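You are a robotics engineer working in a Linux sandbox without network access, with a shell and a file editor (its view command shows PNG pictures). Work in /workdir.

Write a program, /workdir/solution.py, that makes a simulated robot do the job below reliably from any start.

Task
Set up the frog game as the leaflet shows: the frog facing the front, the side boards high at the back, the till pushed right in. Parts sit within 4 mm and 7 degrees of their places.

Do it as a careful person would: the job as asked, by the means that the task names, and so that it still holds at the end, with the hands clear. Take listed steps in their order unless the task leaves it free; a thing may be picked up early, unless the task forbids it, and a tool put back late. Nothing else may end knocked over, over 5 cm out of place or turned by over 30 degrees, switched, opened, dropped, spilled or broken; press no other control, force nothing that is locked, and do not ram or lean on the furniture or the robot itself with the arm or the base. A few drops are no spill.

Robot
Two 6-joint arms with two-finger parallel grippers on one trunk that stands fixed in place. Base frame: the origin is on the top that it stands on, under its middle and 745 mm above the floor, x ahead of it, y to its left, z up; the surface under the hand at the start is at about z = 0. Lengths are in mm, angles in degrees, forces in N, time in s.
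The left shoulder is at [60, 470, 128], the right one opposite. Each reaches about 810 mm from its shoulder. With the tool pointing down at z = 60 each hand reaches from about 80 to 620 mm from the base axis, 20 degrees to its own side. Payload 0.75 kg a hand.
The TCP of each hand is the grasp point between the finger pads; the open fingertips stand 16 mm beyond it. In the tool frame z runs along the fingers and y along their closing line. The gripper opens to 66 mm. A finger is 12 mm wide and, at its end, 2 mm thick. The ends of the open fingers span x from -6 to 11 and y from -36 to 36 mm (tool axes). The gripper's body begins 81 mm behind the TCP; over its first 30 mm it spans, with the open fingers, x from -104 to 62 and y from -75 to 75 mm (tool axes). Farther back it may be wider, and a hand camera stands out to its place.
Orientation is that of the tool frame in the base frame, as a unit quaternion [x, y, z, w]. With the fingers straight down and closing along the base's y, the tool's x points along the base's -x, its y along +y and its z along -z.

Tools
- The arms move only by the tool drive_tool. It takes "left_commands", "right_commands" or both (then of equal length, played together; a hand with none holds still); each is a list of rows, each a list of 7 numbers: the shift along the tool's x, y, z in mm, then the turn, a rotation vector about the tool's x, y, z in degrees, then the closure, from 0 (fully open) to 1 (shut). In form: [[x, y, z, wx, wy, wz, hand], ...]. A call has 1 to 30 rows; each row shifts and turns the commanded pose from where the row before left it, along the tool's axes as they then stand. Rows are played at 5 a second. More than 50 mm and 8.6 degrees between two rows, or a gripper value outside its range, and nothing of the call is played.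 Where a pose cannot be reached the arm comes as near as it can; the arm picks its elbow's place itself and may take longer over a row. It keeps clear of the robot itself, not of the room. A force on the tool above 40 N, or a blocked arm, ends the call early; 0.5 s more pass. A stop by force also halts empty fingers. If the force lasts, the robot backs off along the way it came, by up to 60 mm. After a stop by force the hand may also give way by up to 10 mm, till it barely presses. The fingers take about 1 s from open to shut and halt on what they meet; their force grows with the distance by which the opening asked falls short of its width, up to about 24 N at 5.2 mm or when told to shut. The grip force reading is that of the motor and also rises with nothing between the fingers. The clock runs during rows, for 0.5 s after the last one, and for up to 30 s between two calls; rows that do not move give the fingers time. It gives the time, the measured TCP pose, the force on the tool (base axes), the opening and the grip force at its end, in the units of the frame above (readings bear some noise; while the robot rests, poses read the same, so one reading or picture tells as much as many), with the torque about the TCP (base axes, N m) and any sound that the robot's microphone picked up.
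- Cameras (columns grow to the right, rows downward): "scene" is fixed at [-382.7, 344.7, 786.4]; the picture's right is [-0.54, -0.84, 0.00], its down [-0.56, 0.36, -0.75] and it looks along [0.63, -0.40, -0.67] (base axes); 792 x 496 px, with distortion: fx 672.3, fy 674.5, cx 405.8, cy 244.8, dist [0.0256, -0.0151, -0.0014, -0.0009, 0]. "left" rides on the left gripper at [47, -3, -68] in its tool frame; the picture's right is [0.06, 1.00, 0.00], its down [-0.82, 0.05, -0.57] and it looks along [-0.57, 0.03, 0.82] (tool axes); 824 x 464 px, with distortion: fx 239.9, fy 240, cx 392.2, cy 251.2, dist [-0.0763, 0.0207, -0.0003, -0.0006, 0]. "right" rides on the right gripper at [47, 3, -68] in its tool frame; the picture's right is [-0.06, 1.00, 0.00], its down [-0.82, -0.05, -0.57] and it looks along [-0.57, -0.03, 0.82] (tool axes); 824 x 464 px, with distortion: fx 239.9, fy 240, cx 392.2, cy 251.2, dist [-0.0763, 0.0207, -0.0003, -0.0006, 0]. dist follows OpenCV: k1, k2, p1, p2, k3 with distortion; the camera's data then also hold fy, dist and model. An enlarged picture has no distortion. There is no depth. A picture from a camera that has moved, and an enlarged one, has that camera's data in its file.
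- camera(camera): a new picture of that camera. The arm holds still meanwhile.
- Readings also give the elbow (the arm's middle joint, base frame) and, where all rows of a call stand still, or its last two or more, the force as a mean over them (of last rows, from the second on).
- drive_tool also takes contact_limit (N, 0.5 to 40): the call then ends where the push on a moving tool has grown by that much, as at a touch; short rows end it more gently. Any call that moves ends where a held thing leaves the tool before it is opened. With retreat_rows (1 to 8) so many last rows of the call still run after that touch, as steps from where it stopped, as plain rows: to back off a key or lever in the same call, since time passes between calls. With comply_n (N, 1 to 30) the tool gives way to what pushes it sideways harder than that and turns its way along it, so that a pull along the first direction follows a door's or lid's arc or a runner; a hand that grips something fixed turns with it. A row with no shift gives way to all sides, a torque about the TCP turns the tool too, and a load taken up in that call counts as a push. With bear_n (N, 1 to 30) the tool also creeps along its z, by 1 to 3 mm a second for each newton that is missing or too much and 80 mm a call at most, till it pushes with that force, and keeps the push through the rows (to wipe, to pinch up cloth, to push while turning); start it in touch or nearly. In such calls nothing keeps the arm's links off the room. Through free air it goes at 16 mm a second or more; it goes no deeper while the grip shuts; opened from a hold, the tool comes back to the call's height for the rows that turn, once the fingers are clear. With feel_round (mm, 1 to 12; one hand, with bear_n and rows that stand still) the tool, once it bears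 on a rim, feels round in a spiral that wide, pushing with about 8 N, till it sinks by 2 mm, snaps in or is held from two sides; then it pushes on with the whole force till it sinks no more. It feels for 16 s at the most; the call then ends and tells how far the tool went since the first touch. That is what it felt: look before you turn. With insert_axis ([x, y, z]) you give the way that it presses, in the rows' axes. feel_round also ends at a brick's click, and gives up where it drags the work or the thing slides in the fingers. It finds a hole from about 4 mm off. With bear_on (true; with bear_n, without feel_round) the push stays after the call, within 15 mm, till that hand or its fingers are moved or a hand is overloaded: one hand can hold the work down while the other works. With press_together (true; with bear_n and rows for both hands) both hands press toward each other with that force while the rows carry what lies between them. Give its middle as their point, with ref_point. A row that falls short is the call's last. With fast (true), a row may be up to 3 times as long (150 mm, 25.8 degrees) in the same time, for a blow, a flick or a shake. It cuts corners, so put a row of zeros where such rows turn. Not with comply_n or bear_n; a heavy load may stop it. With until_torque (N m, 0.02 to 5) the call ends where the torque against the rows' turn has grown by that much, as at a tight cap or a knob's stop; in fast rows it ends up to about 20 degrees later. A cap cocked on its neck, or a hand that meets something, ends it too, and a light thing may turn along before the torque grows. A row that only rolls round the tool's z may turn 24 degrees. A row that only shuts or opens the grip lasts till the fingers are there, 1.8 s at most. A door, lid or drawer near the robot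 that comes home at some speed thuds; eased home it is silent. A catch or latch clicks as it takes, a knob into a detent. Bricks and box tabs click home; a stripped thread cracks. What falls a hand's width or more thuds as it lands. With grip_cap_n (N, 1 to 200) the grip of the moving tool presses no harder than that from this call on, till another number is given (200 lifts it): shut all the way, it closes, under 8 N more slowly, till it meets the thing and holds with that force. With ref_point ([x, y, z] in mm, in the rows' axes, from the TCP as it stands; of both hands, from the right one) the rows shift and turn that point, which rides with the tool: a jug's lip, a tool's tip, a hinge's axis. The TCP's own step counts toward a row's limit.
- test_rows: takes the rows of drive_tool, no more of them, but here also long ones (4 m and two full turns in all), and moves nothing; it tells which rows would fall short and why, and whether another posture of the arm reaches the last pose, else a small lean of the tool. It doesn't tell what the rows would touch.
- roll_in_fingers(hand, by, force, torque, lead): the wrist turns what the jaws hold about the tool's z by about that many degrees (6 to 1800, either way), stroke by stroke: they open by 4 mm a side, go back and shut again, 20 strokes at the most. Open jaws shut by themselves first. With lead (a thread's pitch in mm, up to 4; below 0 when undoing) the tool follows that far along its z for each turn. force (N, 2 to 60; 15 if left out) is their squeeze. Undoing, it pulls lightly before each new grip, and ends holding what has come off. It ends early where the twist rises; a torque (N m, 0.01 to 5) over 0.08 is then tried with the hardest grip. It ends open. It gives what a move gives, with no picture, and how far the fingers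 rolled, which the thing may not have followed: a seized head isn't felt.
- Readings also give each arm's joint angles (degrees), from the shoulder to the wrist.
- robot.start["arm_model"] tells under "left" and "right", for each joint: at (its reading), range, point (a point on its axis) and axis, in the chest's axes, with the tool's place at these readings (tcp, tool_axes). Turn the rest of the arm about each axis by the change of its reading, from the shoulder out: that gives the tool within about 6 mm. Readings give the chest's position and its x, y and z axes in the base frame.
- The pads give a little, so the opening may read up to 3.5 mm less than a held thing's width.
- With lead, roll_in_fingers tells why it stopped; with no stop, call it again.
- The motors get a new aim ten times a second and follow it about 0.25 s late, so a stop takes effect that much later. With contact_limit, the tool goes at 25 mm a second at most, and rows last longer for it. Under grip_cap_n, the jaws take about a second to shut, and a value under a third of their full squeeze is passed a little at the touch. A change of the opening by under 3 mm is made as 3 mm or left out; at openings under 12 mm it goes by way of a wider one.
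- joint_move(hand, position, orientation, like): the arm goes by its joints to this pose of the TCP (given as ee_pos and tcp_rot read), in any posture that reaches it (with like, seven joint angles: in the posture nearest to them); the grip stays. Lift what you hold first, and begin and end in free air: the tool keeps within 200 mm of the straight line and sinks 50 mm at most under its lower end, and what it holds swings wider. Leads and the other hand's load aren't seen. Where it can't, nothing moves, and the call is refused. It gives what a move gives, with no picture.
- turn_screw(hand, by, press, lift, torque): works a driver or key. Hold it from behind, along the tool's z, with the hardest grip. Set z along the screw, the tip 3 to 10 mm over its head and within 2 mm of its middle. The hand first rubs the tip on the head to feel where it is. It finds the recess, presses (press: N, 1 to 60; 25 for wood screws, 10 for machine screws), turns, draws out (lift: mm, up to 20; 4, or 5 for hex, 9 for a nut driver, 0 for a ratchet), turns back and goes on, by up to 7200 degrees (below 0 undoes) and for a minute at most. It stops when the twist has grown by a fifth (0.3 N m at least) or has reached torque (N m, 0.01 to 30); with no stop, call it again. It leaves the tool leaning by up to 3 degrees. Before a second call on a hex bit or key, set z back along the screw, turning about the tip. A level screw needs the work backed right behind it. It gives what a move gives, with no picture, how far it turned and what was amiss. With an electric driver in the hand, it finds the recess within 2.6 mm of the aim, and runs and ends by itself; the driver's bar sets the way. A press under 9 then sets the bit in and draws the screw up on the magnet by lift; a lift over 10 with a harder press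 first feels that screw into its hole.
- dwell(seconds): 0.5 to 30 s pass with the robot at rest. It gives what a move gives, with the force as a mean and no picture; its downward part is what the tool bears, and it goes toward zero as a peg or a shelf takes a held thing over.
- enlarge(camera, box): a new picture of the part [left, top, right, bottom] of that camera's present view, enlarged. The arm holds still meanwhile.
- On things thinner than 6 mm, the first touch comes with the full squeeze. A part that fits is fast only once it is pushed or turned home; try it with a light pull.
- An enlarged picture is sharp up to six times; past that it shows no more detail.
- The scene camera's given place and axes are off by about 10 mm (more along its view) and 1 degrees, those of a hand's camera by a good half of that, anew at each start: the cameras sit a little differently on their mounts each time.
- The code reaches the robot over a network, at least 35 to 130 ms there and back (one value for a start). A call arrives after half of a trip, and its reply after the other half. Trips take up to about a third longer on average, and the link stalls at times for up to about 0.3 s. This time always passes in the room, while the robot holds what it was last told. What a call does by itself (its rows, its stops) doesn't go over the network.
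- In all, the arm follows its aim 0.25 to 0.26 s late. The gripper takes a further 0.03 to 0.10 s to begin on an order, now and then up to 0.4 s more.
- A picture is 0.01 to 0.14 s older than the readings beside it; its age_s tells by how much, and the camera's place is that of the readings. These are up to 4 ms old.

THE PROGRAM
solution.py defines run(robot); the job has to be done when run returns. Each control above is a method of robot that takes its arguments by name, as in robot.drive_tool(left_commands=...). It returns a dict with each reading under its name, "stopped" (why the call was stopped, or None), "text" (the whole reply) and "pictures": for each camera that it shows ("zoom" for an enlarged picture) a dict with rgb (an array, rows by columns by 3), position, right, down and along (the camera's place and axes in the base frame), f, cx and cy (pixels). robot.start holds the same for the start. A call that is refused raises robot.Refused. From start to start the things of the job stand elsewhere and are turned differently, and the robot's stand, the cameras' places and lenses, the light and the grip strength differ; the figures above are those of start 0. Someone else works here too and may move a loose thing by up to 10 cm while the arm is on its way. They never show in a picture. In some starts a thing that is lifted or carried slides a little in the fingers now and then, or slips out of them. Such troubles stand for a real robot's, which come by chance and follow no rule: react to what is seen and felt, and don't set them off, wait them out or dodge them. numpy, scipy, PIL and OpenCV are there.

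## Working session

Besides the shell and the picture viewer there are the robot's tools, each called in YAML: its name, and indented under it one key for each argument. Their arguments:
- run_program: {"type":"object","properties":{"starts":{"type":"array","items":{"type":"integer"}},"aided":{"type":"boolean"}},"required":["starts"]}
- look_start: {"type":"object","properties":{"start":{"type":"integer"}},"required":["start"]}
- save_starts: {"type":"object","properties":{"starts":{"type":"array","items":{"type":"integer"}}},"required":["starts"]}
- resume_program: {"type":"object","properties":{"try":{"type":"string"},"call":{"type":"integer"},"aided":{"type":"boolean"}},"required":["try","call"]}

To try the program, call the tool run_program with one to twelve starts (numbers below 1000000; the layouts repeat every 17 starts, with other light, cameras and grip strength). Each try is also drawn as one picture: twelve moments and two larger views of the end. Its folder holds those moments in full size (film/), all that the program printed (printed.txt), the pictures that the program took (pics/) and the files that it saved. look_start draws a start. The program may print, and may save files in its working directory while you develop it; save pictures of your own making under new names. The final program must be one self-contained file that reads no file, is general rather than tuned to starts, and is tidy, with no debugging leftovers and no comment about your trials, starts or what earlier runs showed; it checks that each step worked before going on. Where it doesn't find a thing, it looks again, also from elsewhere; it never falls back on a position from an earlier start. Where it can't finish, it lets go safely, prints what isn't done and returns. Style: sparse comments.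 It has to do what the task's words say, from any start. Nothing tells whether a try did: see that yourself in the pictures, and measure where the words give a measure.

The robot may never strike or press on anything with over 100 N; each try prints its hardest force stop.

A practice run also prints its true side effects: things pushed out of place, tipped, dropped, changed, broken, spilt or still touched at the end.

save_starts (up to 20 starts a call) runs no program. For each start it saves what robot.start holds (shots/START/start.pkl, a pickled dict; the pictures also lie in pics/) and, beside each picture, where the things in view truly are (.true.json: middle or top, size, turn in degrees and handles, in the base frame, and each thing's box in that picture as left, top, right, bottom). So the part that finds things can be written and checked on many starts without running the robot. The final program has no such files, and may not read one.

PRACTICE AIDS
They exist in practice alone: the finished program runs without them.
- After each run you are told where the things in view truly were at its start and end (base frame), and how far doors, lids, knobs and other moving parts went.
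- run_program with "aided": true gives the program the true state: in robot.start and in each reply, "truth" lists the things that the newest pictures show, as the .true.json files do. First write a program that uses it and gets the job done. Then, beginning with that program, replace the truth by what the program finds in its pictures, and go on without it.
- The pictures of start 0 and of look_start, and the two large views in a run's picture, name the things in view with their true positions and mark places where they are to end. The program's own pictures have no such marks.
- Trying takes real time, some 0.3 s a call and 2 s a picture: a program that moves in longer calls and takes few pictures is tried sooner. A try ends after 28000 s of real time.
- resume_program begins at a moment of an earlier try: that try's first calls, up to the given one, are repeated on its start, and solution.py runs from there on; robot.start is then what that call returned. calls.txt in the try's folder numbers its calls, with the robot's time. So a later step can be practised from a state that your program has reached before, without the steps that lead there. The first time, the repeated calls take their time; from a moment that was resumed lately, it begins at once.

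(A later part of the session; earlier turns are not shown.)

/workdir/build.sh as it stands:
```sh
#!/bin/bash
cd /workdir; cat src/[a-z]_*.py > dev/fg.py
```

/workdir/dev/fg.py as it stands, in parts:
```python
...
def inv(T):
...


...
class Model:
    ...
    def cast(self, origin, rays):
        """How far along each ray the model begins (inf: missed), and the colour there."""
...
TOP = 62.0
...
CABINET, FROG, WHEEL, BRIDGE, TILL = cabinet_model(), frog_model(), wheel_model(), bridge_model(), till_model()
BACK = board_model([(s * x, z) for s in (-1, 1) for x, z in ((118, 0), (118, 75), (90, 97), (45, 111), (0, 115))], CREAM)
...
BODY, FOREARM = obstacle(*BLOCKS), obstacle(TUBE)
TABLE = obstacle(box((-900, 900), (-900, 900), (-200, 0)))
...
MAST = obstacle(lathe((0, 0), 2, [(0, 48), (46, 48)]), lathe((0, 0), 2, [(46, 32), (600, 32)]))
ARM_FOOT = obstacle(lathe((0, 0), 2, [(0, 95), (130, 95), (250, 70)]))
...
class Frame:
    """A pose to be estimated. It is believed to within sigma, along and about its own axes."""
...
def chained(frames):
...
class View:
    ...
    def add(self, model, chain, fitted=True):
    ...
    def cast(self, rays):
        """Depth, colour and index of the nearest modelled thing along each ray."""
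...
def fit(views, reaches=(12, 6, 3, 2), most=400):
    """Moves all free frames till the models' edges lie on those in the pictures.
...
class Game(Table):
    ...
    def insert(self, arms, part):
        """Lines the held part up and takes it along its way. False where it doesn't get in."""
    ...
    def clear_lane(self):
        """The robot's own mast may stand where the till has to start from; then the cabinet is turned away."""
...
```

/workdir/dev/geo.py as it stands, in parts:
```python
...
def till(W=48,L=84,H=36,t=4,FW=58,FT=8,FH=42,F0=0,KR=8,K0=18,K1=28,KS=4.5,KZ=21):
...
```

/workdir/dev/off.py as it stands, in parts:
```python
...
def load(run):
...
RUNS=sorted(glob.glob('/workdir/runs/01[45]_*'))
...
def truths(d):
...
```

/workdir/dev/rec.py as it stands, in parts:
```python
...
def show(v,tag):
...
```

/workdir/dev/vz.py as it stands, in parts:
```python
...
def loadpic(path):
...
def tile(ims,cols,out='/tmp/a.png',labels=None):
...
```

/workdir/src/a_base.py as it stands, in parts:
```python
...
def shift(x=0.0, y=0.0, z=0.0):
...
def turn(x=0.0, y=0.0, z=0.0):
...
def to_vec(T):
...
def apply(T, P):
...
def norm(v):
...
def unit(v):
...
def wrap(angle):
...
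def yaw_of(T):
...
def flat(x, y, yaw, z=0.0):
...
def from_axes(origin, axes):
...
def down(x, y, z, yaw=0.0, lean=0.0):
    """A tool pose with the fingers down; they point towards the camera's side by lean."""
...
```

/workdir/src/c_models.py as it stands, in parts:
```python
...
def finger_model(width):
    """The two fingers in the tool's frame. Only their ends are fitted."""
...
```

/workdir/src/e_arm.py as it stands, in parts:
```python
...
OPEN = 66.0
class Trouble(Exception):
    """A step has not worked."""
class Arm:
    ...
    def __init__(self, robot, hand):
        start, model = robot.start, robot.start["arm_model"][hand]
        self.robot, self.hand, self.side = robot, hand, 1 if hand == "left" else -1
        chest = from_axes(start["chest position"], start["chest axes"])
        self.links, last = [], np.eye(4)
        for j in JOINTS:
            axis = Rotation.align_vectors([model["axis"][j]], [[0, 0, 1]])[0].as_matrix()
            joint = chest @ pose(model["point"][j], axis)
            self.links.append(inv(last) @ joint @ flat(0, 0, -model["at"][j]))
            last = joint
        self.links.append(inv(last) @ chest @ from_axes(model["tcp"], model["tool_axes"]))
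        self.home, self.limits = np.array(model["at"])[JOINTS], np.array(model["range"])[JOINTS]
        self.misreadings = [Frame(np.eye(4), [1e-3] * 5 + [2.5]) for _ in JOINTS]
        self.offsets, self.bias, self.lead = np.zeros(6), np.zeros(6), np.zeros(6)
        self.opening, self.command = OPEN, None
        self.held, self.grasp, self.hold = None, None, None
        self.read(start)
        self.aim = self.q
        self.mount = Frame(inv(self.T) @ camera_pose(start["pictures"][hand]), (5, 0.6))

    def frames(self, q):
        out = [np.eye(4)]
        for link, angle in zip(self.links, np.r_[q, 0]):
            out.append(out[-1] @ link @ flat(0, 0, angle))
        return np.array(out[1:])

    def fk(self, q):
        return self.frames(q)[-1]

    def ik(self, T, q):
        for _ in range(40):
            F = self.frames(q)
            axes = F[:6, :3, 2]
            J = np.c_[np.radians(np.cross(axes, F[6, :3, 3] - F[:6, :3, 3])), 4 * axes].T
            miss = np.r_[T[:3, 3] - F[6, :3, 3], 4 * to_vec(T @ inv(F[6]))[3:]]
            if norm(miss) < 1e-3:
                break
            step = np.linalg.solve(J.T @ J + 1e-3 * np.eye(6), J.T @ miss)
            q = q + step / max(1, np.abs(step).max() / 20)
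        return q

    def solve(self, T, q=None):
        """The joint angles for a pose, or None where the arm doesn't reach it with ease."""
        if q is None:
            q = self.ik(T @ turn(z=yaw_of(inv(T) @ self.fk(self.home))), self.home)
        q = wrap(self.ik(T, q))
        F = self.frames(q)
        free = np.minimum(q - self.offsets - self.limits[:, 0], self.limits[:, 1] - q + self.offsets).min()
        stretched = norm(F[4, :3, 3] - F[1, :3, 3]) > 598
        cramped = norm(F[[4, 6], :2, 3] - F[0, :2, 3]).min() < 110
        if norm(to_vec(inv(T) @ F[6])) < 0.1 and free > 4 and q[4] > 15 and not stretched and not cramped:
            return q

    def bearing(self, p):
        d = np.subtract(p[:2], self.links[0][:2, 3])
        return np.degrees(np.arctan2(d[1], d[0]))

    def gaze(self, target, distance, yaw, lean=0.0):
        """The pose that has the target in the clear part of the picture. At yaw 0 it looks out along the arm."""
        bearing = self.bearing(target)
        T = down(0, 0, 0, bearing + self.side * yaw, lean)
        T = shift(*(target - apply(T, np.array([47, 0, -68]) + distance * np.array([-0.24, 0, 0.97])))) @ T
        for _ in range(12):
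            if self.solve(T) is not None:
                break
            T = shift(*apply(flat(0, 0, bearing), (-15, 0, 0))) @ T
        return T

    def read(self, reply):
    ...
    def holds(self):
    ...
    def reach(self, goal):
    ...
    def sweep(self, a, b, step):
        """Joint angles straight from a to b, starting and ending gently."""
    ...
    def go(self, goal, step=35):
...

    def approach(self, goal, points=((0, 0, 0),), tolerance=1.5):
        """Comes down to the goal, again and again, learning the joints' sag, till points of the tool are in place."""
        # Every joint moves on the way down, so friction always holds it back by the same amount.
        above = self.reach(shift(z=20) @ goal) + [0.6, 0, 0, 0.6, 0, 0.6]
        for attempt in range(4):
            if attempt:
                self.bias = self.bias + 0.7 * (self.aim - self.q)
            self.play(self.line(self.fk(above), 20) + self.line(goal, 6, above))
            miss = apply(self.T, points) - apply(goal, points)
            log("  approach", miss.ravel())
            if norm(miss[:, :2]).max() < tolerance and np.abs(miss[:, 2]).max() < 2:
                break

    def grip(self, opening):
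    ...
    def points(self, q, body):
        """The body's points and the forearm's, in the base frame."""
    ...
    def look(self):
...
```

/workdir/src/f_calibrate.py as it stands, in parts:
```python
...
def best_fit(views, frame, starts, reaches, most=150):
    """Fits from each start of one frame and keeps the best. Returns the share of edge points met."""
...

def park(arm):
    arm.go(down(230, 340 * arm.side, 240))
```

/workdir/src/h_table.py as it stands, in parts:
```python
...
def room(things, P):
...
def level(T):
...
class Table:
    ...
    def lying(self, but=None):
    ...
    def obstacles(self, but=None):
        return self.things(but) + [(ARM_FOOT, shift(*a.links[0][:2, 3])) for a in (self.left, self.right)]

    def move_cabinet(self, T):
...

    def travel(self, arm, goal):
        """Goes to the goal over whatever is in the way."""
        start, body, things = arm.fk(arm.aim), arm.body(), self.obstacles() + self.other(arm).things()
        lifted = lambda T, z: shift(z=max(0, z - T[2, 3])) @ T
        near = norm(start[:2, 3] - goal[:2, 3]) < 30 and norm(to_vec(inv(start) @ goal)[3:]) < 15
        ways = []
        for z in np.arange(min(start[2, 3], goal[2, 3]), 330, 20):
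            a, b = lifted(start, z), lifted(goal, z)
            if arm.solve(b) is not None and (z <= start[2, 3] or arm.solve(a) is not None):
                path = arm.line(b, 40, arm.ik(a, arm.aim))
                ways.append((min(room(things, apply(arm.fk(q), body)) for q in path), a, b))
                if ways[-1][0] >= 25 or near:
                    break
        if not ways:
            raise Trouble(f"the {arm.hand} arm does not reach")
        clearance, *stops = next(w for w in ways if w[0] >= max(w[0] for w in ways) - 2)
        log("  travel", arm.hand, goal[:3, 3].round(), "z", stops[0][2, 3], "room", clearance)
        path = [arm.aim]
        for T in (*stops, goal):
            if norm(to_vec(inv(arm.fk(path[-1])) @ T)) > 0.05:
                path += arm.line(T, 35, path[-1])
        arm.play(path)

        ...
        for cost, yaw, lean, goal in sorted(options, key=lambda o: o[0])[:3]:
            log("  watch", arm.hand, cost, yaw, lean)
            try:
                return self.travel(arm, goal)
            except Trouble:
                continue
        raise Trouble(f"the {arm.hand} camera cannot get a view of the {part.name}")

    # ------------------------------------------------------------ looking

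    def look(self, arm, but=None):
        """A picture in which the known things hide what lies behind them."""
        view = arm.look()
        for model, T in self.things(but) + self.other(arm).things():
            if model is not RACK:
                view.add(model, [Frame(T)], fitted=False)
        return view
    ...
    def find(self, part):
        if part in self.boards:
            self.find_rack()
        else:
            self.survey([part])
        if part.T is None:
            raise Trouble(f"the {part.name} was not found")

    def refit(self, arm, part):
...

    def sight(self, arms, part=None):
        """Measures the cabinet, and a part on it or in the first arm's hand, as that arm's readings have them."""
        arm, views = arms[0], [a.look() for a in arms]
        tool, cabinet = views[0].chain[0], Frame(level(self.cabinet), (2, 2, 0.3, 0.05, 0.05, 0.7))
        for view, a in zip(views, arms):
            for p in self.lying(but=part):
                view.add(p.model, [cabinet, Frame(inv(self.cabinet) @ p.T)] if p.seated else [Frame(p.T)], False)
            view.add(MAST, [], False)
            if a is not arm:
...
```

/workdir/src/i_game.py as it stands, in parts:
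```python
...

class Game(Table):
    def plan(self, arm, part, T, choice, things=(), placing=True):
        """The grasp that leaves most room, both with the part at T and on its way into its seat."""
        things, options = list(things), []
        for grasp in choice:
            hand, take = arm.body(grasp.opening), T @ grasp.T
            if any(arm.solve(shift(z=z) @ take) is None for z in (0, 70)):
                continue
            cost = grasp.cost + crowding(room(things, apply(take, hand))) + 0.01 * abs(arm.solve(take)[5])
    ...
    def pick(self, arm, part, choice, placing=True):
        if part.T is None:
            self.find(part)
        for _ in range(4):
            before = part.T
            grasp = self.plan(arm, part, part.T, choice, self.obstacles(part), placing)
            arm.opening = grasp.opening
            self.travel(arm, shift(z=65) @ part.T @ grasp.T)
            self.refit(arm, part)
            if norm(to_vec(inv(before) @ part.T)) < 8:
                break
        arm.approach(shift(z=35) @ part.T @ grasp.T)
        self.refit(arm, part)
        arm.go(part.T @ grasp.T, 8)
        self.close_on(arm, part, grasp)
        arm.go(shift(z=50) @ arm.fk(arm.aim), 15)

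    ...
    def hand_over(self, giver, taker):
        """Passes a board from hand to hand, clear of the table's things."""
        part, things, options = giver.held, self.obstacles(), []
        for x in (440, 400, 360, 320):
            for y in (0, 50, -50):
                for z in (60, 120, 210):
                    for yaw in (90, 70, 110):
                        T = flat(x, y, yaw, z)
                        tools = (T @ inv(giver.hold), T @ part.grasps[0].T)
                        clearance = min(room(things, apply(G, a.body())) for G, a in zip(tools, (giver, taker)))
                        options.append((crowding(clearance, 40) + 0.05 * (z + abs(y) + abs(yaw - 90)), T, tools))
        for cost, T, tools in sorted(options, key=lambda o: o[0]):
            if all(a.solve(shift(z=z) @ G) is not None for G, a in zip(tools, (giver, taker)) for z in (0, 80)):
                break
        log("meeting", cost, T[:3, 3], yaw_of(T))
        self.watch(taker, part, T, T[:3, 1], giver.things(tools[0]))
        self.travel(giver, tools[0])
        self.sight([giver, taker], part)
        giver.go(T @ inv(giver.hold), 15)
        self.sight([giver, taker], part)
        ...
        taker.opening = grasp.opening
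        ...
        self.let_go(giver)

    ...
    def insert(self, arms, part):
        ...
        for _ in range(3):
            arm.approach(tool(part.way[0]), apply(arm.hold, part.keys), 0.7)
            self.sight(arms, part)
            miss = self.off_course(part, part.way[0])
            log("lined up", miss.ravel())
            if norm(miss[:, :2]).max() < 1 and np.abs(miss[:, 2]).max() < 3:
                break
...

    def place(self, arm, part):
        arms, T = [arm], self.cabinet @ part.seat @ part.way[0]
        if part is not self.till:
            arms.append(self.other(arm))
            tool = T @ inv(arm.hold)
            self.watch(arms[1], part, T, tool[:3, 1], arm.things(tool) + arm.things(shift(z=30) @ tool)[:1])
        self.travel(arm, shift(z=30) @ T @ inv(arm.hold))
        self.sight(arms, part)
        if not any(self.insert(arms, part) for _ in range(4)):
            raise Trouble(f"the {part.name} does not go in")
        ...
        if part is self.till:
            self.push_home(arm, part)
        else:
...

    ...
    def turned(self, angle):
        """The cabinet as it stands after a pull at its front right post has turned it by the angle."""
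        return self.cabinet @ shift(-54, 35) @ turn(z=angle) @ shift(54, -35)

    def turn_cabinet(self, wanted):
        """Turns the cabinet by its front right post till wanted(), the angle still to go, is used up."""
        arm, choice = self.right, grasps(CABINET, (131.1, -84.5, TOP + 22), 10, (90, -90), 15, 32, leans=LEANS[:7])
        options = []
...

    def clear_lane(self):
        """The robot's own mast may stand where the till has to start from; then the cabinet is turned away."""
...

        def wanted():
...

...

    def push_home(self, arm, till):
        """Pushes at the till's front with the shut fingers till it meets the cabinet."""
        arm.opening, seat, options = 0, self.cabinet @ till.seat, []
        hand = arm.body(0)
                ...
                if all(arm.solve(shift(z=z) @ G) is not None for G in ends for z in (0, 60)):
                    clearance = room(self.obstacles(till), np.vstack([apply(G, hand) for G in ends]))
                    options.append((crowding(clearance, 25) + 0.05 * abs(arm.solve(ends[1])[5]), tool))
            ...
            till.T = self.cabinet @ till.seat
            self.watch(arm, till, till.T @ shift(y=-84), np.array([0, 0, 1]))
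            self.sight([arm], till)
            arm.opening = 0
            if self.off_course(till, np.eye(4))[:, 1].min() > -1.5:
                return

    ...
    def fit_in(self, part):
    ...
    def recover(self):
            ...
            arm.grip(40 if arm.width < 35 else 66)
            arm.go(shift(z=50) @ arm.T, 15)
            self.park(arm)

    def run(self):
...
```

```bash
cd /workdir; cat > tools/ed.py <<'E'
def sub(path,old,new,count=1):
    path='/workdir/src/'+path; s=open(path).read(); assert old in s,(path,old); open(path,'w').write(s.replace(old,new,count))
def between(path,a,b,new):
    path='/workdir/src/'+path; s=open(path).read(); i=s.index(a); j=s.index(b,i) if b else len(s); open(path,'w').write(s[:i]+new+s[j:])
E
PYTHONPATH=tools python - <<'E'
from ed import *
H='h_table.py'
between(H,'    def travel(self','    # ------------------------------------------------------------ looking','''    def route(self, arm, goal, margin):
        """The shortest way to these joint angles, by scattered stops, that keeps the margin; None if none does."""
        body, things = arm.body(), self.obstacles() + self.other(arm).things() + [(TABLE, np.eye(4))]
        clearance = lambda q: room(things, arm.points(q, body))
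        apart = lambda a, b: norm(arm.fk(a)[:3, 3] - arm.fk(b)[:3, 3]) + 2 * np.abs(a - b).max()
        ends = [(q, clearance(q)) for q in (arm.aim, goal)]
        free = lambda q: clearance(q) > min([margin] + [c - 2 + 0.3 * max(apart(q, e) - 50, 0) for e, c in ends])
        if ends[1][1] < 2:
            return None
        random = np.random.default_rng(0)
        stops = [arm.solve(shift(z=z) @ arm.fk(q), q) for q, _ in ends for z in (40, 80, 130, 190)]
        for q in random.dirichlet((0.7, 0.7, 0.3), 70) @ [arm.aim, goal, arm.reach(arm.berth)]:
            stops.append(arm.solve(shift(*random.uniform((-90, -90, 0), (90, 90, 170))) @ arm.fk(q), q))
        stops = [arm.aim, goal] + [q for q in stops if q is not None and free(q)]
        heights = np.array([arm.fk(q)[2, 3] for q in stops]) * bool(arm.held)
        cost = np.array([[apart(a, b) + 40 for a in stops] for b in stops]) * (1 + np.add.outer(heights, heights) / 400)
        checked = set()
        for _ in range(200):
            before, way = dijkstra(cost, indices=1, return_predecessors=True)[1], [0]
            while before[way[-1]] >= 0:
                way.append(before[way[-1]])
            if way[-1] != 1:
                return None
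            for i, j in set(zip(way, way[1:])) - checked:
                between = np.linspace(stops[i], stops[j], int(apart(stops[i], stops[j]) / 25) + 3)[1:-1]
                if not all(map(free, random.permutation(between))):
                    cost[i, j] = cost[j, i] = np.inf
                    break
                checked.add((i, j))
            else:
                return [stops[k] for k in way]

    def travel(self, arm, goal):
        q = arm.reach(goal)
        stops = self.route(arm, q, 25) or self.route(arm, q, 12)
        if not stops:
            raise Trouble(f"the {arm.hand} arm has no free way")
        log("  travel", arm.hand, [arm.fk(q)[:3, 3].round() for q in stops[1:]])
        arm.play([q for a, b in zip(stops, stops[1:]) for q in arm.sweep(a, b, 35)])

    def park(self, arm):
        if norm(arm.T[:3, 3] - arm.berth[:3, 3]) > 30:
            self.travel(arm, arm.berth)

    def watch(self, arm, model, T, axis, things, target):
        """Brings the camera to where it sees the model at T well, as nearly along the axis as may be."""
        P = apply(T, model.skin[::len(model.skin) // 150 + 1])
        arm.opening, options = 40, []
        body = arm.body()
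        for distance in 0.4 * np.ptp(model.bounds[:, 0]) + np.array([175, 235]):
            for yaw in range(-160, 161, 20):
                for lean in (-50, -35, -15, 25, 50):
                    goal = arm.gaze(target, distance, yaw, lean)
                    q = arm.solve(goal)
                    clearance = -1 if q is None else room(things, arm.points(q, body))
                    if clearance < 22:
                        continue
                    camera = goal @ arm.mount.T
                    eye, (x, y, z) = camera[:3, 3], apply(inv(camera), P).T
                    seen = (np.abs(x) < 1.3 * z) & (y > -0.9 * z) & (y < -0.12 * z)
                    for other, at in things:
                        if other not in (model, ARM_FOOT):
                            seen &= other.cast(apply(inv(at), eye), (P - eye) @ at[:3, :3])[0] > 0.98
                    worth = 100 * seen.mean() * (0.4 + abs(unit(target - eye) @ axis)) * 220 / norm(target - eye)
                    options.append((0.6 * max(45 - clearance, 0) + 0.05 * abs(yaw) - worth, yaw, lean, goal))
        for cost, yaw, lean, goal in sorted(options, key=lambda o: o[0])[:4]:
            log("  watch", arm.hand, cost, yaw, lean)
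            if self.route(arm, arm.solve(goal), 12):
                return self.travel(arm, goal)
        raise Trouble(f"the {arm.hand} camera cannot get a view")

''')
between(H,'    def sight(self',None,'''    def sight(self, arms, part=None, loose=1):
        """Measures the cabinet, and a part on it or in the first arm's hand, as that arm's readings have them."""
        arm, views = arms[0], [a.look() for a in arms]
        tool, cabinet = views[0].chain[0], Frame(level(self.cabinet), (2 * loose, 2 * loose, 0.3, 0.05, 0.05, 0.7 * loose))
        for view, a in zip(views, arms):
            for p in self.lying(but=part):
                view.add(p.model, [cabinet, Frame(inv(self.cabinet) @ p.T)] if p.seated else [Frame(p.T)], False)
            view.add(MAST, [], False)
            if a is not arm:
                view.add(finger_model(arm.width), [tool]).add(BODY, [tool], False)
        if arm.held:
            pads = shift(3, 0, 8)
            slip = Frame(np.eye(4), (4, 0.3, 4, 0.7, 6, 0.7))
            chain = [tool, Frame(pads), slip, Frame(inv(pads) @ arm.hold)]
        elif part:
            slip = Frame(np.eye(4), (3, 3))
            chain = [cabinet, Frame(inv(self.cabinet) @ part.T), slip]
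        for view in views:
            view.add(CABINET, [cabinet])
            if part:
                view.add(part.model, chain)
        reaches = (16, 10, 6, 3, 2, 2)
        met = fit(views, reaches, 300)
        if met[CABINET][0] < 0.6:
            starts = [level(self.cabinet) @ flat(x, y, yaw) for x, y, yaw in [(0, 0, 0), *(12, 12, 5) * np.r_[np.eye(3), -np.eye(3)]]]
            best_fit(views, cabinet, starts, reaches)
            met = fit(views, reaches[2:], 300)
        if part and arm.held and met[part.model][0] < 0.55:
            starts = [shift(x, 0, z) @ turn(y=a) for x, z, a in [(0, 0, 0), *(8, 8, 14) * np.r_[np.eye(3), -np.eye(3)]]]
            best_fit(views, slip, starts, reaches)
            met = fit(views, reaches[2:], 300)
        seen = arm.T @ inv(tool.T)
        log("sight", [(round(float(s), 2), n) for s, n in met.values()], "cab", to_vec(inv(self.cabinet) @ seen @ cabinet.T)[[0, 1, 2, 5]],
            "slip", to_vec(slip.T) if part else "")
        for view in views:
            show(view, "sight")
        if met[CABINET][0] < 0.45 and met[CABINET][1] > 40:
            raise Trouble("the cabinet is not where it was")
        self.move_cabinet(seen @ cabinet.T)
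        if part:
            if met[part.model][0] < 0.4:
                raise Trouble(f"the {part.name} is not where it should be")
            part.T = seen @ chained(chain)
            if arm.held:
                arm.hold = inv(arm.T) @ part.T


''')
sub('e_arm.py','        self.opening, self.command = OPEN, None','        self.opening, self.command, self.berth = OPEN, None, down(230, 340 * self.side, 240)')
sub('e_arm.py','    def approach(self, goal, points=((0, 0, 0),), tolerance=1.5):','    def approach(self, goal, points=((0, 0, 0),), tolerance=1.7):')
sub('f_calibrate.py','park(arm)','arm.go(arm.berth)',2)
between('f_calibrate.py','def park(arm)',None,'')

G='i_game.py'
sub(G,'''        if part.T is None:
            self.find(part)
        for _ in range(4):''','''        self.park(self.other(arm))
        if part.T is None:
            self.find(part)
        for _ in range(4):''')
sub(G,'''        self.watch(taker, part, T, T[:3, 1], giver.things(tools[0]))''','''        self.watch(taker, part.model, T, T[:3, 1], things + giver.things(giver.solve(tools[0])), T[:3, 3] + (0, 0, 30))''')
sub(G,'''            arm.approach(tool(part.way[0]), apply(arm.hold, part.keys), 0.7)''','''            arm.approach(tool(part.way[0]), apply(arm.hold, part.keys), 1.0)''')
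sub(G,'''.max() < 1 and np.abs''','''.max() < 1.3 and np.abs''')
between(G,'    def place(self','        self.sight(arms, part)\n        if not any','''    def place(self, arm, part):
        arms, T = [arm, self.other(arm)], self.cabinet @ part.seat @ part.way[0]
        tool = T @ inv(arm.hold)
        things = [t for G in (tool, shift(z=30) @ tool, self.cabinet @ part.seat @ part.way[-1] @ inv(arm.hold))
                  for t in arm.things(arm.reach(G))]
        target = apply(T, (part.keys.mean(0) + part.model.skin.mean(0)) / 2)
        self.watch(arms[1], part.model, T, tool[:3, 1], self.obstacles() + things, target)
        self.travel(arm, shift(z=30) @ tool)
''')
sub(G,'self.push_home(arm, part)','self.push_home(arms, part)')
between(G,'        arm.opening = grasp.opening\n        self.travel(arm, shift(z=70) @ self.cabinet','    def clear_lane','''        arms, arm.opening = [arm, self.left], grasp.opening
        self.travel(arm, shift(z=70) @ self.cabinet @ grasp.T)
        things = [t for a in (0, wanted()) for t in arm.things(arm.reach(self.turned(a) @ grasp.T))] + arm.things()
        self.watch(self.left, CABINET, self.cabinet, np.array([0, 0, 1]), self.obstacles() + things, self.cabinet[:3, 3] + (0, 0, TOP))
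        self.sight(arms)
        arm.approach(shift(z=40) @ self.cabinet @ grasp.T)
        arm.go(self.cabinet @ grasp.T, 8)
        arm.grip(0)
        log("post", arm.width, wanted())
        if not arm.holds():
            raise Trouble("the cabinet's post was not gripped")
        lever = POST[:2] - PIVOT
        for _ in range(14):
            angle = np.clip(wanted(), -7, 7)
            if abs(angle) < 1:
                break
            goal, before = self.turned(angle) @ grasp.T, arm.T[:3, 3]
            goal[:3, 3] += arm.fk(arm.aim)[:3, 3] - (self.cabinet @ grasp.T)[:3, 3]
            arm.go(goal, 6)
            dx, dy, _ = (arm.T[:3, 3] - before) @ self.cabinet[:3, :3]
            self.move_cabinet(self.turned(np.degrees((lever[0] * dy - lever[1] * dx) / (lever @ lever))))
            self.sight(arms, loose=3)
            log("turned", angle, self.cabinet[:2, 3], yaw_of(self.cabinet), arm.force, arm.T[:3, 3] - arm.fk(arm.aim)[:3, 3])
        arm.go(arm.T, 6)
        arm.grip(grasp.opening)
        arm.go(shift(z=70) @ arm.fk(arm.aim), 15)
        self.sight(arms, loose=3)

''')
sub(G,'shift(-54, 35) @ turn(z=angle) @ shift(54, -35)','shift(*PIVOT) @ turn(z=angle) @ shift(*-PIVOT)')
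sub(G,'(131.1, -84.5, TOP + 22)','POST')
sub(G,'class Game(Table):','POST, PIVOT = np.array([131.1, -84.5, TOP + 22]), np.array([-54.0, 35.0])\n\n\nclass Game(Table):')
sub(G,'''    def push_home(self, arm, till):
        """Pushes at the till's front with the shut fingers till it meets the cabinet."""
''','''    def push_home(self, arms, till):
        """Pushes at the till's front with the shut fingers till it meets the cabinet."""
        arm = arms[0]
''')
sub(G,'''room(self.obstacles(till), np.vstack([apply(G, hand) for G in ends]))''','''room(self.obstacles(till) + arms[1].things(), np.vstack([apply(G, hand) for G in ends]))''')
sub(G,'''            self.watch(arm, till, till.T @ shift(y=-84), np.array([0, 0, 1]))
            self.sight([arm], till)
            arm.opening = 0
''','''            arm.grip(40)
            self.sight(arms, till)
            arm.opening = 0
''')
sub(G,'''            arm.go(shift(z=50) @ arm.T, 15)
            self.park(arm)
''','''            if arm.solve(shift(z=50) @ arm.T) is not None:
                arm.go(shift(z=50) @ arm.T, 15)
        for arm in (self.right, self.left):
            self.park(arm)
        for arm in (self.right, self.left):
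            self.travel(arm, arm.gaze(np.r_[self.cabinet[0, 3], 60 * arm.side, TOP], 300, 120, 10))
            show(self.look(arm), "after")
            self.park(arm)
''')
E
./build.sh
cat > dev/sim.py <<'E'
"""kinematic dry run: no vision, perfect arms; tests planning"""
from off import *
import time
class Fake:
    Refused=RuntimeError
    def __init__(s,start): s.start=start
def dry(d,verbose=False):
    r=Fake(dict(d['start'],pictures={h:loadpic(f"{d['run']}/pics/000_{h}.png") for h in ('left','right')}))
    g=Game(r); fg.log=(lambda *a: print(*[np.round(x,1) if isinstance(x,(float,np.floating)) else x for x in a])) if verbose else (lambda *a: None)
    for a in (g.left,g.right):
        def play(path,a=a):
            if len(path): a.aim=a.q=path[-1]
            a.T=a.fk(a.q); a.width=a.opening if a.opening or a.grasp is None else a.grasp.width
        a.play=play; a.play([a.solve(a.berth)]); a.offsets=d['offsets'][a.hand] if 'offsets' in d else a.offsets
    def sight(arms,part=None,**k):
        if part and arms[0].held: part.T=arms[0].T@arms[0].hold
        elif part: part.T=g.cabinet@part.seat
    g.sight=sight; g.refit=lambda arm,part: None
    return g
def setup(g,T):
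    """T: list of (name,model,pose)"""
    by=lambda m:[t[2] for t in T if t[1] is m]
    g.cabinet=by(CABINET)[0]; P=g.parts
    P[0].T=by(FROG)[0]; P[1].T=by(WHEEL)[0]; P[2].T,P[3].T=by(BRIDGE); g.till.T=by(TILL)[0]
    g.rack=by(BACK)[0]@inv(P[4].rest)
    for p in g.boards: p.T=g.rack@p.rest
    g.leaflet=flat(420,-230,0)
if __name__=='__main__':
    for run in sys.argv[1:] or RUNS:
        d=load(run); g=dry(d,len(sys.argv)>1); setup(g,truths(d)); t=time.time(); out=[]
        for p in g.parts:
            fg.log('=====',p.name)
            try: g.fit_in(p)
            except Trouble as e:
                out.append(f'{p.name}: {e}')
                for a in (g.left,g.right): a.held=None; a.play([a.solve(a.berth)])
                p.T=g.cabinet@p.seat; p.seated=True
        print(run[-12:],round(time.time()-t),out,flush=True)
E
cd dev; timeout 500 python sim.py /workdir/runs/014_start0 2>&1 | grep -v approach | cut -c1-200 | tail -90; ls -d ../runs/01[45]*
```

```text
Traceback (most recent call last):
  File "/workdir/dev/sim.py", line 30, in <module>
    d=load(run); g=dry(d,len(sys.argv)>1); setup(g,truths(d)); t=time.time(); out=[]
  File "/workdir/dev/off.py", line 6, in load
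    d=pickle.load(open(run+'/data.pkl','rb')); d['run']=run
                  ~~~~^^^^^^^^^^^^^^^^^^^^^^
FileNotFoundError: [Errno 2] No such file or directory: '/workdir/runs/014_start0/data.pkl'
../runs/014_start1
../runs/015_start108
../runs/015_start126
../runs/015_start144
../runs/015_start162
../runs/015_start17
../runs/015_start180
../runs/015_start198
../runs/015_start216
../runs/015_start36
../runs/015_start54
../runs/015_start72
../runs/015_start90
```

```bash
cd /workdir/dev; timeout 500 python sim.py /workdir/runs/014_start1 2>&1 | grep -v 'approach\|lined\|^step\|released\|grasp off' | sed 's/array//g; s/  */ /g' | cut -c1-170 | tail -90
```

```text
===== frog
plan frog 0.8 [ -0. 0. -90.] 54
 travel right [([ 342., -228., 84.])]
 watch left -56.9 20 -50
 travel left [([166., 118., 196.])]
 travel right [([ 333., -156., 172.]), ([273., 14., 128.])]
===== paddle wheel
 travel left [([230., 340., 240.])]
plan paddle wheel 9.7 [ 0. 0. 90.] 58
 travel right [([273., 14., 159.]), ([ 336., -333., 86.])]
 watch left -56.1 -100 -50
 travel left [([291., 147., 219.])]
 travel right [([ 316., -265., 126.]), ([181., -9., 150.])]
===== left bridge
 travel left [([230., 340., 240.])]
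plan left bridge 1.1 [0. 0. 0.] 18
 travel right [([ 280., -267., 176.]), ([ 275., -427., 99.])]
 watch left -69.1 -100 -50
 travel left [([305., 112., 196.])]
 travel right [([214., -18., 260.]), ([157., 76., 143.])]
===== right bridge
 travel left [([230., 340., 240.])]
plan right bridge 37.3 [ 0. 30. 0.] 18
 travel right [([ 271., -109., 237.]), ([ 396., -364., 100.])]
 watch left -55.6 -80 -50
 travel left [([326., 29., 196.])]
 travel right [([ 294., -314., 140.]), ([198., -90., 144.])]
===== back board
 travel right [([ 230., -340., 240.])]
plan back board 1.7 [ -0. -0. -180.] 6
 travel left [([345., 224., 177.])]
 watch right -67.6 20 -50
 travel right [([ 174., -111., 270.])]
 travel left [([345., 224., 242.]), ([333., 29., 239.])]
===== right side board
 travel right [([ 230., -340., 240.])]
plan right side board 25.5 [ 0. 15. 0.] 6
 travel left [([375., 145., 217.]), ([424., 247., 137.])]
meeting 34.1 [320. 50. 210.] 90.0
 watch right -85.3 20 -50
 travel right [([221., -44., 339.])]
 travel left [([346., 178., 272.]), ([320., 118., 273.])]
plan right side board 26.3 [ 46.59 0. -173.87] 6
 travel right [([320., 9., 313.])]
 watch left -79.8 0 -50
 travel left [([295., 100., 339.]), ([235., 109., 283.]), ([225., 5., 222.])]
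 travel right [([ 353., -162., 295.]), ([ 228., -132., 182.])]
===== left side board
 travel right [([ 230., -340., 240.])]
plan left side board 0.9 [0. 0. 0.] 6
 travel left [([267., 189., 184.]), ([379., 302., 125.])]
 watch right -74.5 -40 -50
 travel right [([291., -39., 249.])]
 travel left [([250., 240., 146.]), ([216., 135., 186.])]
===== till
 travel left [([230., 340., 240.])]
 travel right [([ 189., -142., 160.])]
 watch left -50.6 -80 -15
 travel left [([301., 43., 260.])]
post 15 14
turned 7 [243.73 2.79] -69.1 [ 0. -0.4 -0.4] [0. 0. 0.]
turned 7 [251.42 1.64] -62.1 [ 0. -0.4 -0.4] [0. 0. 0.]
 travel left [([230., 340., 240.])]
plan till 40.1 [ 0. -10. 0.] 12
 travel right [([ 169., -326., 100.])]
 watch left -33.7 0 -35
 travel left [([105., 65., 178.])]
 travel right [([ 92., -292., 138.]), ([ 80., -114., 77.])]
 travel right [([ 116., -141., 186.]), ([ 108., -139., 190.]), ([ 109., -103., 91.])]
pushed [ 2.82 0. 1.03 0. -0. -0. ] [ 0. -0.4 -0.4]
s/014_start1 164 []
```

```bash
cd /workdir/dev; timeout 550 python -m cProfile -s tottime sim.py /workdir/runs/014_start1 2>&1 | grep -A16 'Ordered by' | cut -c1-150
```

```text
   Ordered by: internal time

   ncalls  tottime  percall  cumtime  percall filename:lineno(function)
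  9314241   30.135    0.000   42.923    0.000 fg.py:67(flat)
  3938421   26.789    0.000   37.910    0.000 _index_tricks_impl.py:344(__getitem__)
  1328871   25.017    0.000   85.470    0.000 fg.py:640(frames)
 25095564   17.785    0.000   17.785    0.000 {built-in method numpy.array}
    33594   16.333    0.000  209.806    0.006 fg.py:649(ik)
   878873   14.172    0.000   61.934    0.000 fg.py:35(to_vec)
   879199   12.337    0.000   24.964    0.000 numeric.py:2373(isclose)
  6042743    9.706    0.000    9.706    0.000 {method 'reduce' of 'numpy.ufunc' objects}
   860406    9.586    0.000   33.481    0.000 numeric.py:1556(cross)
  5165902    8.350    0.000   13.247    0.000 numeric.py:1420(normalize_axis_tuple)
  4127911    6.019    0.000    8.303    0.000 _twodim_base_impl.py:176(eye)
  2582951    5.865    0.000   21.607    0.000 numeric.py:1482(moveaxis)
 33547064    4.511    0.000    4.514    0.000 {built-in method builtins.isinstance}
   846217    4.319    0.000   11.096    0.000 _linalg.py:382(solve)
```

```bash
cd /workdir; PYTHONPATH=tools python - <<'E'
from ed import *
A='e_arm.py'
between(A,'    def frames(self','    def bearing','''    def frames(self, q):
        turns = np.tile(np.eye(4), (7, 1, 1))
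        c, s = np.cos(np.radians(q)), np.sin(np.radians(q))
        turns[:6, 0, 0], turns[:6, 0, 1], turns[:6, 1, 0], turns[:6, 1, 1] = c, -s, s, c
        F = self.links @ turns
        for k in range(1, 7):
            F[k] = F[k - 1] @ F[k]
        return F

    def fk(self, q):
        return self.frames(q)[-1]

    def ik(self, T, q):
        for _ in range(30):
            F = self.frames(q)
            axes, R = F[:6, :3, 2], T[:3, :3] @ F[6, :3, :3].T
            miss = np.r_[T[:3, 3] - F[6, :3, 3], 2 * np.degrees((R.T - R)[[1, 2, 0], [2, 0, 1]])]
            if miss @ miss < 1e-6:
                break
            J = np.hstack([np.radians(np.cross(axes, F[6, :3, 3] - F[:6, :3, 3])), 4 * axes]).T
            step = np.linalg.solve(J.T @ J + 1e-3 * np.eye(6), J.T @ miss)
            q = q + step / max(1, np.abs(step).max() / 30)
        return q

    def spans(self, T):
        """Whether the arm is neither stretched nor cramped with the tool at T."""
        wrist, tip = apply(T, [(0, 0, -200), (0, 0, 0)]) - self.shoulder
        return norm(wrist) < 598 and min(norm(wrist[:2]), norm(tip[:2])) > 110

    def solve(self, T, q=None):
        """The joint angles for a pose, or None where the arm doesn't reach it with ease."""
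        if not self.spans(T):
            return None
        if q is None:
            q = self.home + [wrap(self.bearing(apply(T, (0, 0, -200))) - self.bearing(self.fk(self.home)[:, 3])), 0, 0, 0, 0, 0]
            q[5] += yaw_of(inv(self.fk(q)) @ T)
        q = wrap(self.ik(T, q))
        free = np.minimum(q - self.offsets - self.limits[:, 0], self.limits[:, 1] - q + self.offsets).min()
        if np.allclose(self.fk(q), T, atol=0.02) and free > 4 and q[4] > 15:
            return q

''')
sub(A,'        self.links.append(inv(last) @ chest @ from_axes(model["tcp"], model["tool_axes"]))\n','        self.links = np.array(self.links + [inv(last) @ chest @ from_axes(model["tcp"], model["tool_axes"])])\n        self.shoulder = apply(chest, model["point"][1])\n')
sub(A,'np.subtract(p[:2], self.links[0][:2, 3])','p[:2] - self.shoulder[:2]')
sub(A,'''            if self.solve(T) is not None:
                break''','''            if self.spans(T):
                break''')
sub('h_table.py','shift(*a.links[0][:2, 3])','shift(*a.shoulder[:2])')
sub('h_table.py','''        apart = lambda a, b: norm(arm.fk(a)[:3, 3] - arm.fk(b)[:3, 3]) + 2 * np.abs(a - b).max()
''','''        place = lambda q: np.r_[arm.fk(q)[:3, 3], 2 * q]
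        apart = lambda a, b: norm(place(a) - place(b))
''')
sub('h_table.py','''        heights = np.array([arm.fk(q)[2, 3] for q in stops]) * bool(arm.held)
        cost = np.array([[apart(a, b) + 40 for a in stops] for b in stops]) * (1 + np.add.outer(heights, heights) / 400)
''','''        P = np.array([place(q) for q in stops])
        cost = (norm(P - P[:, None]) + 40) * (1 + bool(arm.held) * (P[:, 2] + P[:, 2:3]) / 400)
''')
E
./build.sh; cd dev; timeout 550 python -m cProfile -s tottime sim.py /workdir/runs/014_start1 2>&1 | grep -B6 -A12 'Ordered by' | cut -c1-150
```

```text
  travel right [array([ 176., -147.,  224.]), array([ 109., -103.,   91.])]
pushed [ 2.82  0.    1.03 -0.    0.    0.  ] [ 0.  -0.4 -0.4]
released [-0.  0. -0.  0.  0. -0.]
s/014_start1 18 []
         12030010 function calls (12001266 primitive calls) in 19.069 seconds

   Ordered by: internal time

   ncalls  tottime  percall  cumtime  percall filename:lineno(function)
   129758    3.609    0.000    7.907    0.000 fg.py:128(distance)
   388109    3.324    0.000    3.324    0.000 {method 'reduce' of 'numpy.ufunc' objects}
   180354    2.098    0.000    2.145    0.000 fg.py:43(apply)
    86228    1.264    0.000    2.024    0.000 fg.py:641(frames)
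   138152    0.924    0.000    0.924    0.000 {method 'reduceat' of 'numpy.ufunc' objects}
     6906    0.773    0.000    3.845    0.001 fg.py:653(ik)
    72409    0.551    0.000    0.773    0.000 _index_tricks_impl.py:344(__getitem__)
   137128    0.416    0.000    0.798    0.000 fg.py:39(inv)
   273859    0.365    0.000    0.504    0.000 _twodim_base_impl.py:176(eye)
    91156    0.360    0.000    0.616    0.000 _shape_base_impl.py:1211(tile)
```

```bash
cd /workdir/dev; timeout 570 python sim.py 2>&1 | cut -c1-250
```

```text
s/014_start1 15 []
015_start108 16 []
015_start126 16 ['back board: the left arm does not reach']
015_start144 18 ['back board: the left arm does not reach', 'right side board: the right arm has no free way']
015_start162 18 []
/015_start17 17 []
015_start180 18 ['back board: the left arm does not reach', 'right side board: the right arm has no free way']
015_start198 17 ['right side board: the right arm has no free way']
015_start216 20 []
/015_start36 16 ['till: the right arm has no free way']
/015_start54 16 ['back board: the left arm does not reach']
/015_start72 17 ['back board: the left arm does not reach']
/015_start90 18 ['back board: the left arm does not reach', 'right side board: the right arm has no free way', 'till: the right arm has no free way']
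```

```bash
cd /workdir/dev; python - <<'E'
s=open('sim.py').read()
s=s.replace("out.append(f'{p.name}: {e}')","import traceback; out.append(f'{p.name}: {e} @'+'>'.join(f'{f.name}:{f.lineno}' for f in traceback.extract_tb(e.__traceback__)[2:]))")
open('sim.py','w').write(s)
E
for s in 90 144; do timeout 570 python sim.py /workdir/runs/015_start$s 2>&1 | sed -n '/= back board/,$p' | grep -v 'approach\|lined\|^step\|released\|grasp off' | sed 's/array//g; s/  */ /g' | cut -c1-450; done
```

```text
===== back board
 travel right [([ 230., -340., 240.])]
plan back board 4.7 [ -15.69 -0. -179.32] 6
 travel left [([193., 235., 178.])]
 watch right -62.8 20 -50
 travel right [([ 188., -110., 243.])]
 travel left [([193., 235., 203.]), ([244., 107., 259.]), ([304., -2., 240.])]
===== right side board
plan right side board 25.5 [ 0. 15. 0.] 6
 travel left [([274., 235., 137.])]
meeting 5.5 [440. 50. 60.] 90.0
 watch right -80.9 40 -35
 travel right [([337., 25., 221.])]
 travel left [([274., 235., 162.]), ([389., 282., 183.]), ([440., 118., 123.])]
plan right side board 26.1 [ 46.59 0. -173.87] 6
 travel right [([364., -9., 221.]), ([440., 9., 163.])]
 watch left -80.4 0 -50
 travel left [([336., 70., 246.]), ([198., -20., 222.])]
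===== left side board
plan left side board 0.9 [0. 0. 0.] 6
 travel left [([247., 300., 125.])]
 watch right -74.7 -20 -50
 travel right [([209., -82., 249.])]
 travel left [([192., 109., 186.])]
===== till
 travel left [([230., 340., 240.])]
 travel right [([ 152., -166., 160.])]
 watch left -50.1 -80 -15
 travel left [([269., 27., 259.])]
post 15 14
turned 7 [213.19 -23.95] -71.8 [-0.2 -0.7 0.2] [0. 0. 0.]
turned 7 [220.81 -25.47] -64.9 [-0.2 -0.7 0.2] [0. 0. 0.]
 travel left [([230., 340., 240.])]
plan till 395.3 [ 0. -20. 0.] 12
 travel right [([ 81., -320., 101.])]
 watch left -58.8 80 -50
 watch left -18.8 -20 -35
 travel left [([126., 39., 178.])]
===== back board
 travel right [([ 125., -206., 193.]), ([ 230., -340., 240.])]
plan back board 10.8 [ 0. 30. 0.] 6
 travel left [([236., 171., 177.])]
===== right side board
plan right side board 25.7 [ 0. 15. 0.] 6
 travel left [([307., 196., 137.])]
meeting 5.5 [440. 50. 60.] 90.0
 watch right -90.8 60 -50
 travel right [([304., 65., 189.])]
 travel left [([446., 202., 172.]), ([440., 118., 123.])]
plan right side board 25.9 [ 46.59 0. -173.87] 6
 travel right [([368., 15., 201.]), ([358., 7., 191.]), ([440., 9., 163.])]
 watch left -81.7 -20 -50
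 travel left [([268., 83., 206.]), ([207., -75., 222.])]
===== left side board
plan left side board 1.0 [0. 0. 0.] 6
 travel left [([262., 251., 125.])]
 watch right -74.5 -20 -50
 travel right [([ 215., -138., 249.])]
 travel left [([206., 53., 186.])]
===== till
 travel left [([230., 340., 240.])]
plan till 1.2 [0. 0. 0.] 12
 travel right [([ 210., -244., 192.]), ([ 238., -337., 99.])]
 travel right [([ 257., -353., 79.])]
 travel right [([ 172., -305., 190.]), ([ 100., -204., 160.])]
 watch left -46.7 0 -15
 travel left [([171., -4., 260.])]
post 15 13
turned 7 [194.6 -81.43] -86.0 [0.8 0.3 0.2] [0. 0. 0.]
turned 6 [200.59 -84.36] -80.1 [0.8 0.3 0.2] [0. 0. 0.]
 travel left [([230., 340., 240.])]
plan till 38.2 [ -15.69 -0. -179.32] 12
 travel right [([ 196., -290., 170.]), ([ 256., -348., 100.])]
 watch left -58.6 60 -50
 watch left -37.5 -40 -35
 travel left [([142., -9., 178.])]
 travel right [([ 210., -354., 219.]), ([ -6., -203., 191.]), ([ 2., -137., 77.])]
 travel right [([ 42., -147., 130.]), ([ 33., -140., 91.])]
pushed [ 2.82 0. 1.03 0. -0. -0. ] [0.8 0.3 0.2]
015_start144 17 ['back board: the left arm does not reach @place:1368>reach:759', 'right side board: the right arm has no free way @place:1371>travel:1059']
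```

```bash
cd /workdir/dev; cat > /tmp/x5.py <<'E'
import sys; sys.path.insert(0,'/workdir/dev')
from sim import *
NM={id(v):k for k,v in vars(fg).items() if isinstance(v,Model)}
def who(things,P):
    r=sorted((round(float(m.distance(apply(inv(T),P),60)),1),NM.get(id(m),'?')) for m,T in things); return r[:2]
for run in RUNS:
    d=load(run); g=dry(d); setup(g,truths(d))
    for p in g.parts[:7]: p.T=g.cabinet@p.seat; p.seated=True
    g.rack=None
    c0=g.cabinet
    try: g.clear_lane()
    except Trouble as e: print(e)
    till=g.till; a=g.right; best=[]
    for gr in till.grasps:
        hand=a.body(gr.opening); take=till.T@gr.T
        G=[g.cabinet@till.seat@s@gr.T for s in till.way]
        ok=[a.solve(x) is not None for x in [take,shift(z=70)@take,shift(z=30)@G[0],G[0],G[-1]]]
        if not all(ok[2:]): continue
        w=who(g.obstacles(till),np.vstack([apply(x,hand) for x in (G[0],G[-1])]))
        best.append((-min(w[0][0],15),gr.cost,ok[:2],gr.width,to_vec(inv(turn(y=180))@gr.T)[3:].round(),w,who(g.obstacles(till),apply(take,hand))[0]))
    best.sort(key=lambda b:b[:2])
    print(run[-8:],c0[:2,3].round(),round(yaw_of(c0)),'->',round(yaw_of(g.cabinet)),till.T[:2,3].round(),round(yaw_of(till.T)))
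    for b in best[:3]: print('    ',*b[1:])
E
python /tmp/x5.py | cut -c1-200
```

```text
4_start1 [236.   5.] -76 -> -62 [ 168. -304.] -82
     8.0 [True, True] 4 [-8.  8. 90.] [(5.1, 'CABINET'), (9.0, 'WHEEL')] (-11.0, 'ARM_FOOT')
     0.0 [True, True] 12 [0. 0. 0.] [(5.0, 'CABINET'), (13.0, 'WHEEL')] (12.1, 'ARM_FOOT')
     11.0 [True, True] 4 [-16. -16. -89.] [(4.6, 'CABINET'), (30.4, 'WHEEL')] (4.3, 'ARM_FOOT')
start108 [232.  19.] -82 -> -60 [ 205. -305.] -83
     8.0 [True, True] 4 [-8.  8. 90.] [(5.1, 'CABINET'), (9.0, 'WHEEL')] (1.9, 'ARM_FOOT')
     0.0 [True, True] 12 [0. 0. 0.] [(5.0, 'CABINET'), (13.0, 'WHEEL')] (41.6, 'ARM_FOOT')
     11.0 [True, True] 4 [-16. -16. -89.] [(4.6, 'CABINET'), (30.4, 'WHEEL')] (24.7, 'ARM_FOOT')
start126 [248.  -9.] -83 -> -68 [ 100. -277.] -105
     8.0 [True, True] 4 [-8.  8. 90.] [(5.1, 'CABINET'), (9.0, 'WHEEL')] (-17.8, 'ARM_FOOT')
     0.0 [False, False] 12 [0. 0. 0.] [(5.0, 'CABINET'), (13.0, 'WHEEL')] (-22.6, 'ARM_FOOT')
     11.0 [True, True] 4 [-16. -16. -89.] [(4.6, 'CABINET'), (30.4, 'WHEEL')] (-17.9, 'ARM_FOOT')
start144 [188. -77.] -93 -> -80 [ 255. -330.] -80
     8.0 [True, True] 4 [-8.  8. 90.] [(5.1, 'CABINET'), (9.0, 'WHEEL')] (20.4, 'ARM_FOOT')
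     11.0 [True, True] 4 [-16. -16. -89.] [(4.6, 'CABINET'), (30.4, 'WHEEL')] (53.9, 'ARM_FOOT')
     11.0 [True, True] 4 [-16.  16.  89.] [(4.4, 'CABINET'), (18.4, 'BRIDGE')] (-2.5, 'ARM_FOOT')
start162 [178. -53.] -90 -> -73 [ 255. -330.] -101
     8.0 [True, True] 4 [-8.  8. 90.] [(5.1, 'CABINET'), (9.0, 'WHEEL')] (24.5, 'ARM_FOOT')
     0.0 [True, True] 12 [0. 0. 0.] [(5.0, 'CABINET'), (13.0, 'WHEEL')] (52.8, 'ARM_FOOT')
     11.0 [True, True] 4 [-16. -16. -89.] [(4.6, 'CABINET'), (30.4, 'WHEEL')] (43.5, 'ARM_FOOT')
_start17 [208. -10.] -83 -> -63 [  68. -248.] -128
     8.0 [True, True] 4 [-8.  8. 90.] [(5.1, 'CABINET'), (9.0, 'WHEEL')] (30.7, 'ARM_FOOT')
     0.0 [True, True] 12 [0. 0. 0.] [(5.0, 'CABINET'), (13.0, 'WHEEL')] (27.4, 'ARM_FOOT')
     11.0 [True, True] 4 [-16. -16. -89.] [(4.6, 'CABINET'), (30.4, 'WHEEL')] (28.7, 'ARM_FOOT')
start180 [210. -31.] -84 -> -68 [ 230. -330.] -103
     8.0 [True, True] 4 [-8.  8. 90.] [(5.1, 'CABINET'), (9.0, 'WHEEL')] (15.0, 'ARM_FOOT')
     0.0 [True, True] 12 [0. 0. 0.] [(5.0, 'CABINET'), (13.0, 'WHEEL')] (23.6, 'ARM_FOOT')
     11.0 [True, True] 4 [-16. -16. -89.] [(4.6, 'CABINET'), (30.4, 'WHEEL')] (15.7, 'ARM_FOOT')
start198 [233. -32.] -73 -> -69 [ 201. -314.] -95
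     8.0 [True, True] 4 [-8.  8. 90.] [(5.1, 'CABINET'), (9.0, 'WHEEL')] (4.0, 'ARM_FOOT')
     0.0 [True, True] 12 [0. 0. 0.] [(5.0, 'CABINET'), (13.0, 'WHEEL')] (13.6, 'ARM_FOOT')
     11.0 [True, True] 4 [-16. -16. -89.] [(4.6, 'CABINET'), (30.4, 'WHEEL')] (8.3, 'ARM_FOOT')
start216 [199. -10.] -77 -> -60 [ 230. -330.] -95
     8.0 [True, True] 4 [-8.  8. 90.] [(5.1, 'CABINET'), (9.0, 'WHEEL')] (4.5, 'ARM_FOOT')
     0.0 [True, True] 12 [0. 0. 0.] [(5.0, 'CABINET'), (13.0, 'WHEEL')] (40.6, 'ARM_FOOT')
     11.0 [True, True] 4 [-16. -16. -89.] [(4.6, 'CABINET'), (30.4, 'WHEEL')] (25.4, 'ARM_FOOT')
_start36 [231. -11.] -71 -> -63 [ 131. -298.] -77
     8.0 [True, True] 4 [-8.  8. 90.] [(5.1, 'CABINET'), (9.0, 'WHEEL')] (-12.7, 'ARM_FOOT')
     0.0 [True, True] 12 [0. 0. 0.] [(5.0, 'CABINET'), (13.0, 'WHEEL')] (-6.1, 'ARM_FOOT')
     11.0 [True, True] 4 [-16. -16. -89.] [(4.6, 'CABINET'), (30.4, 'WHEEL')] (-15.0, 'ARM_FOOT')
_start54 [210. -15.] -101 -> -68 [  17. -252.] -118
     8.0 [True, True] 4 [-8.  8. 90.] [(5.1, 'CABINET'), (9.0, 'WHEEL')] (35.8, 'ARM_FOOT')
     0.0 [True, True] 12 [0. 0. 0.] [(5.0, 'CABINET'), (13.0, 'WHEEL')] (31.6, 'ARM_FOOT')
     11.0 [True, True] 4 [-16. -16. -89.] [(4.6, 'CABINET'), (30.4, 'WHEEL')] (30.0, 'ARM_FOOT')
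_start72 [198. -39.] -91 -> -70 [ 230. -355.] -106
     8.0 [True, True] 4 [-8.  8. 90.] [(5.1, 'CABINET'), (9.0, 'WHEEL')] (-1.9, 'ARM_FOOT')
     0.0 [True, True] 12 [0. 0. 0.] [(5.0, 'CABINET'), (13.0, 'WHEEL')] (17.5, 'ARM_FOOT')
     11.0 [True, True] 4 [-16. -16. -89.] [(4.6, 'CABINET'), (30.4, 'WHEEL')] (8.9, 'ARM_FOOT')
_start90 [206. -22.] -79 -> -65 [  92. -302.] -116
     8.0 [True, True] 4 [-8.  8. 90.] [(5.1, 'CABINET'), (9.0, 'WHEEL')] (-42.2, 'ARM_FOOT')
     0.0 [True, True] 12 [0. 0. 0.] [(5.0, 'CABINET'), (13.0, 'WHEEL')] (-46.8, 'ARM_FOOT')
     11.0 [True, True] 4 [-16. -16. -89.] [(4.6, 'CABINET'), (30.4, 'WHEEL')] (-37.9, 'ARM_FOOT')
```

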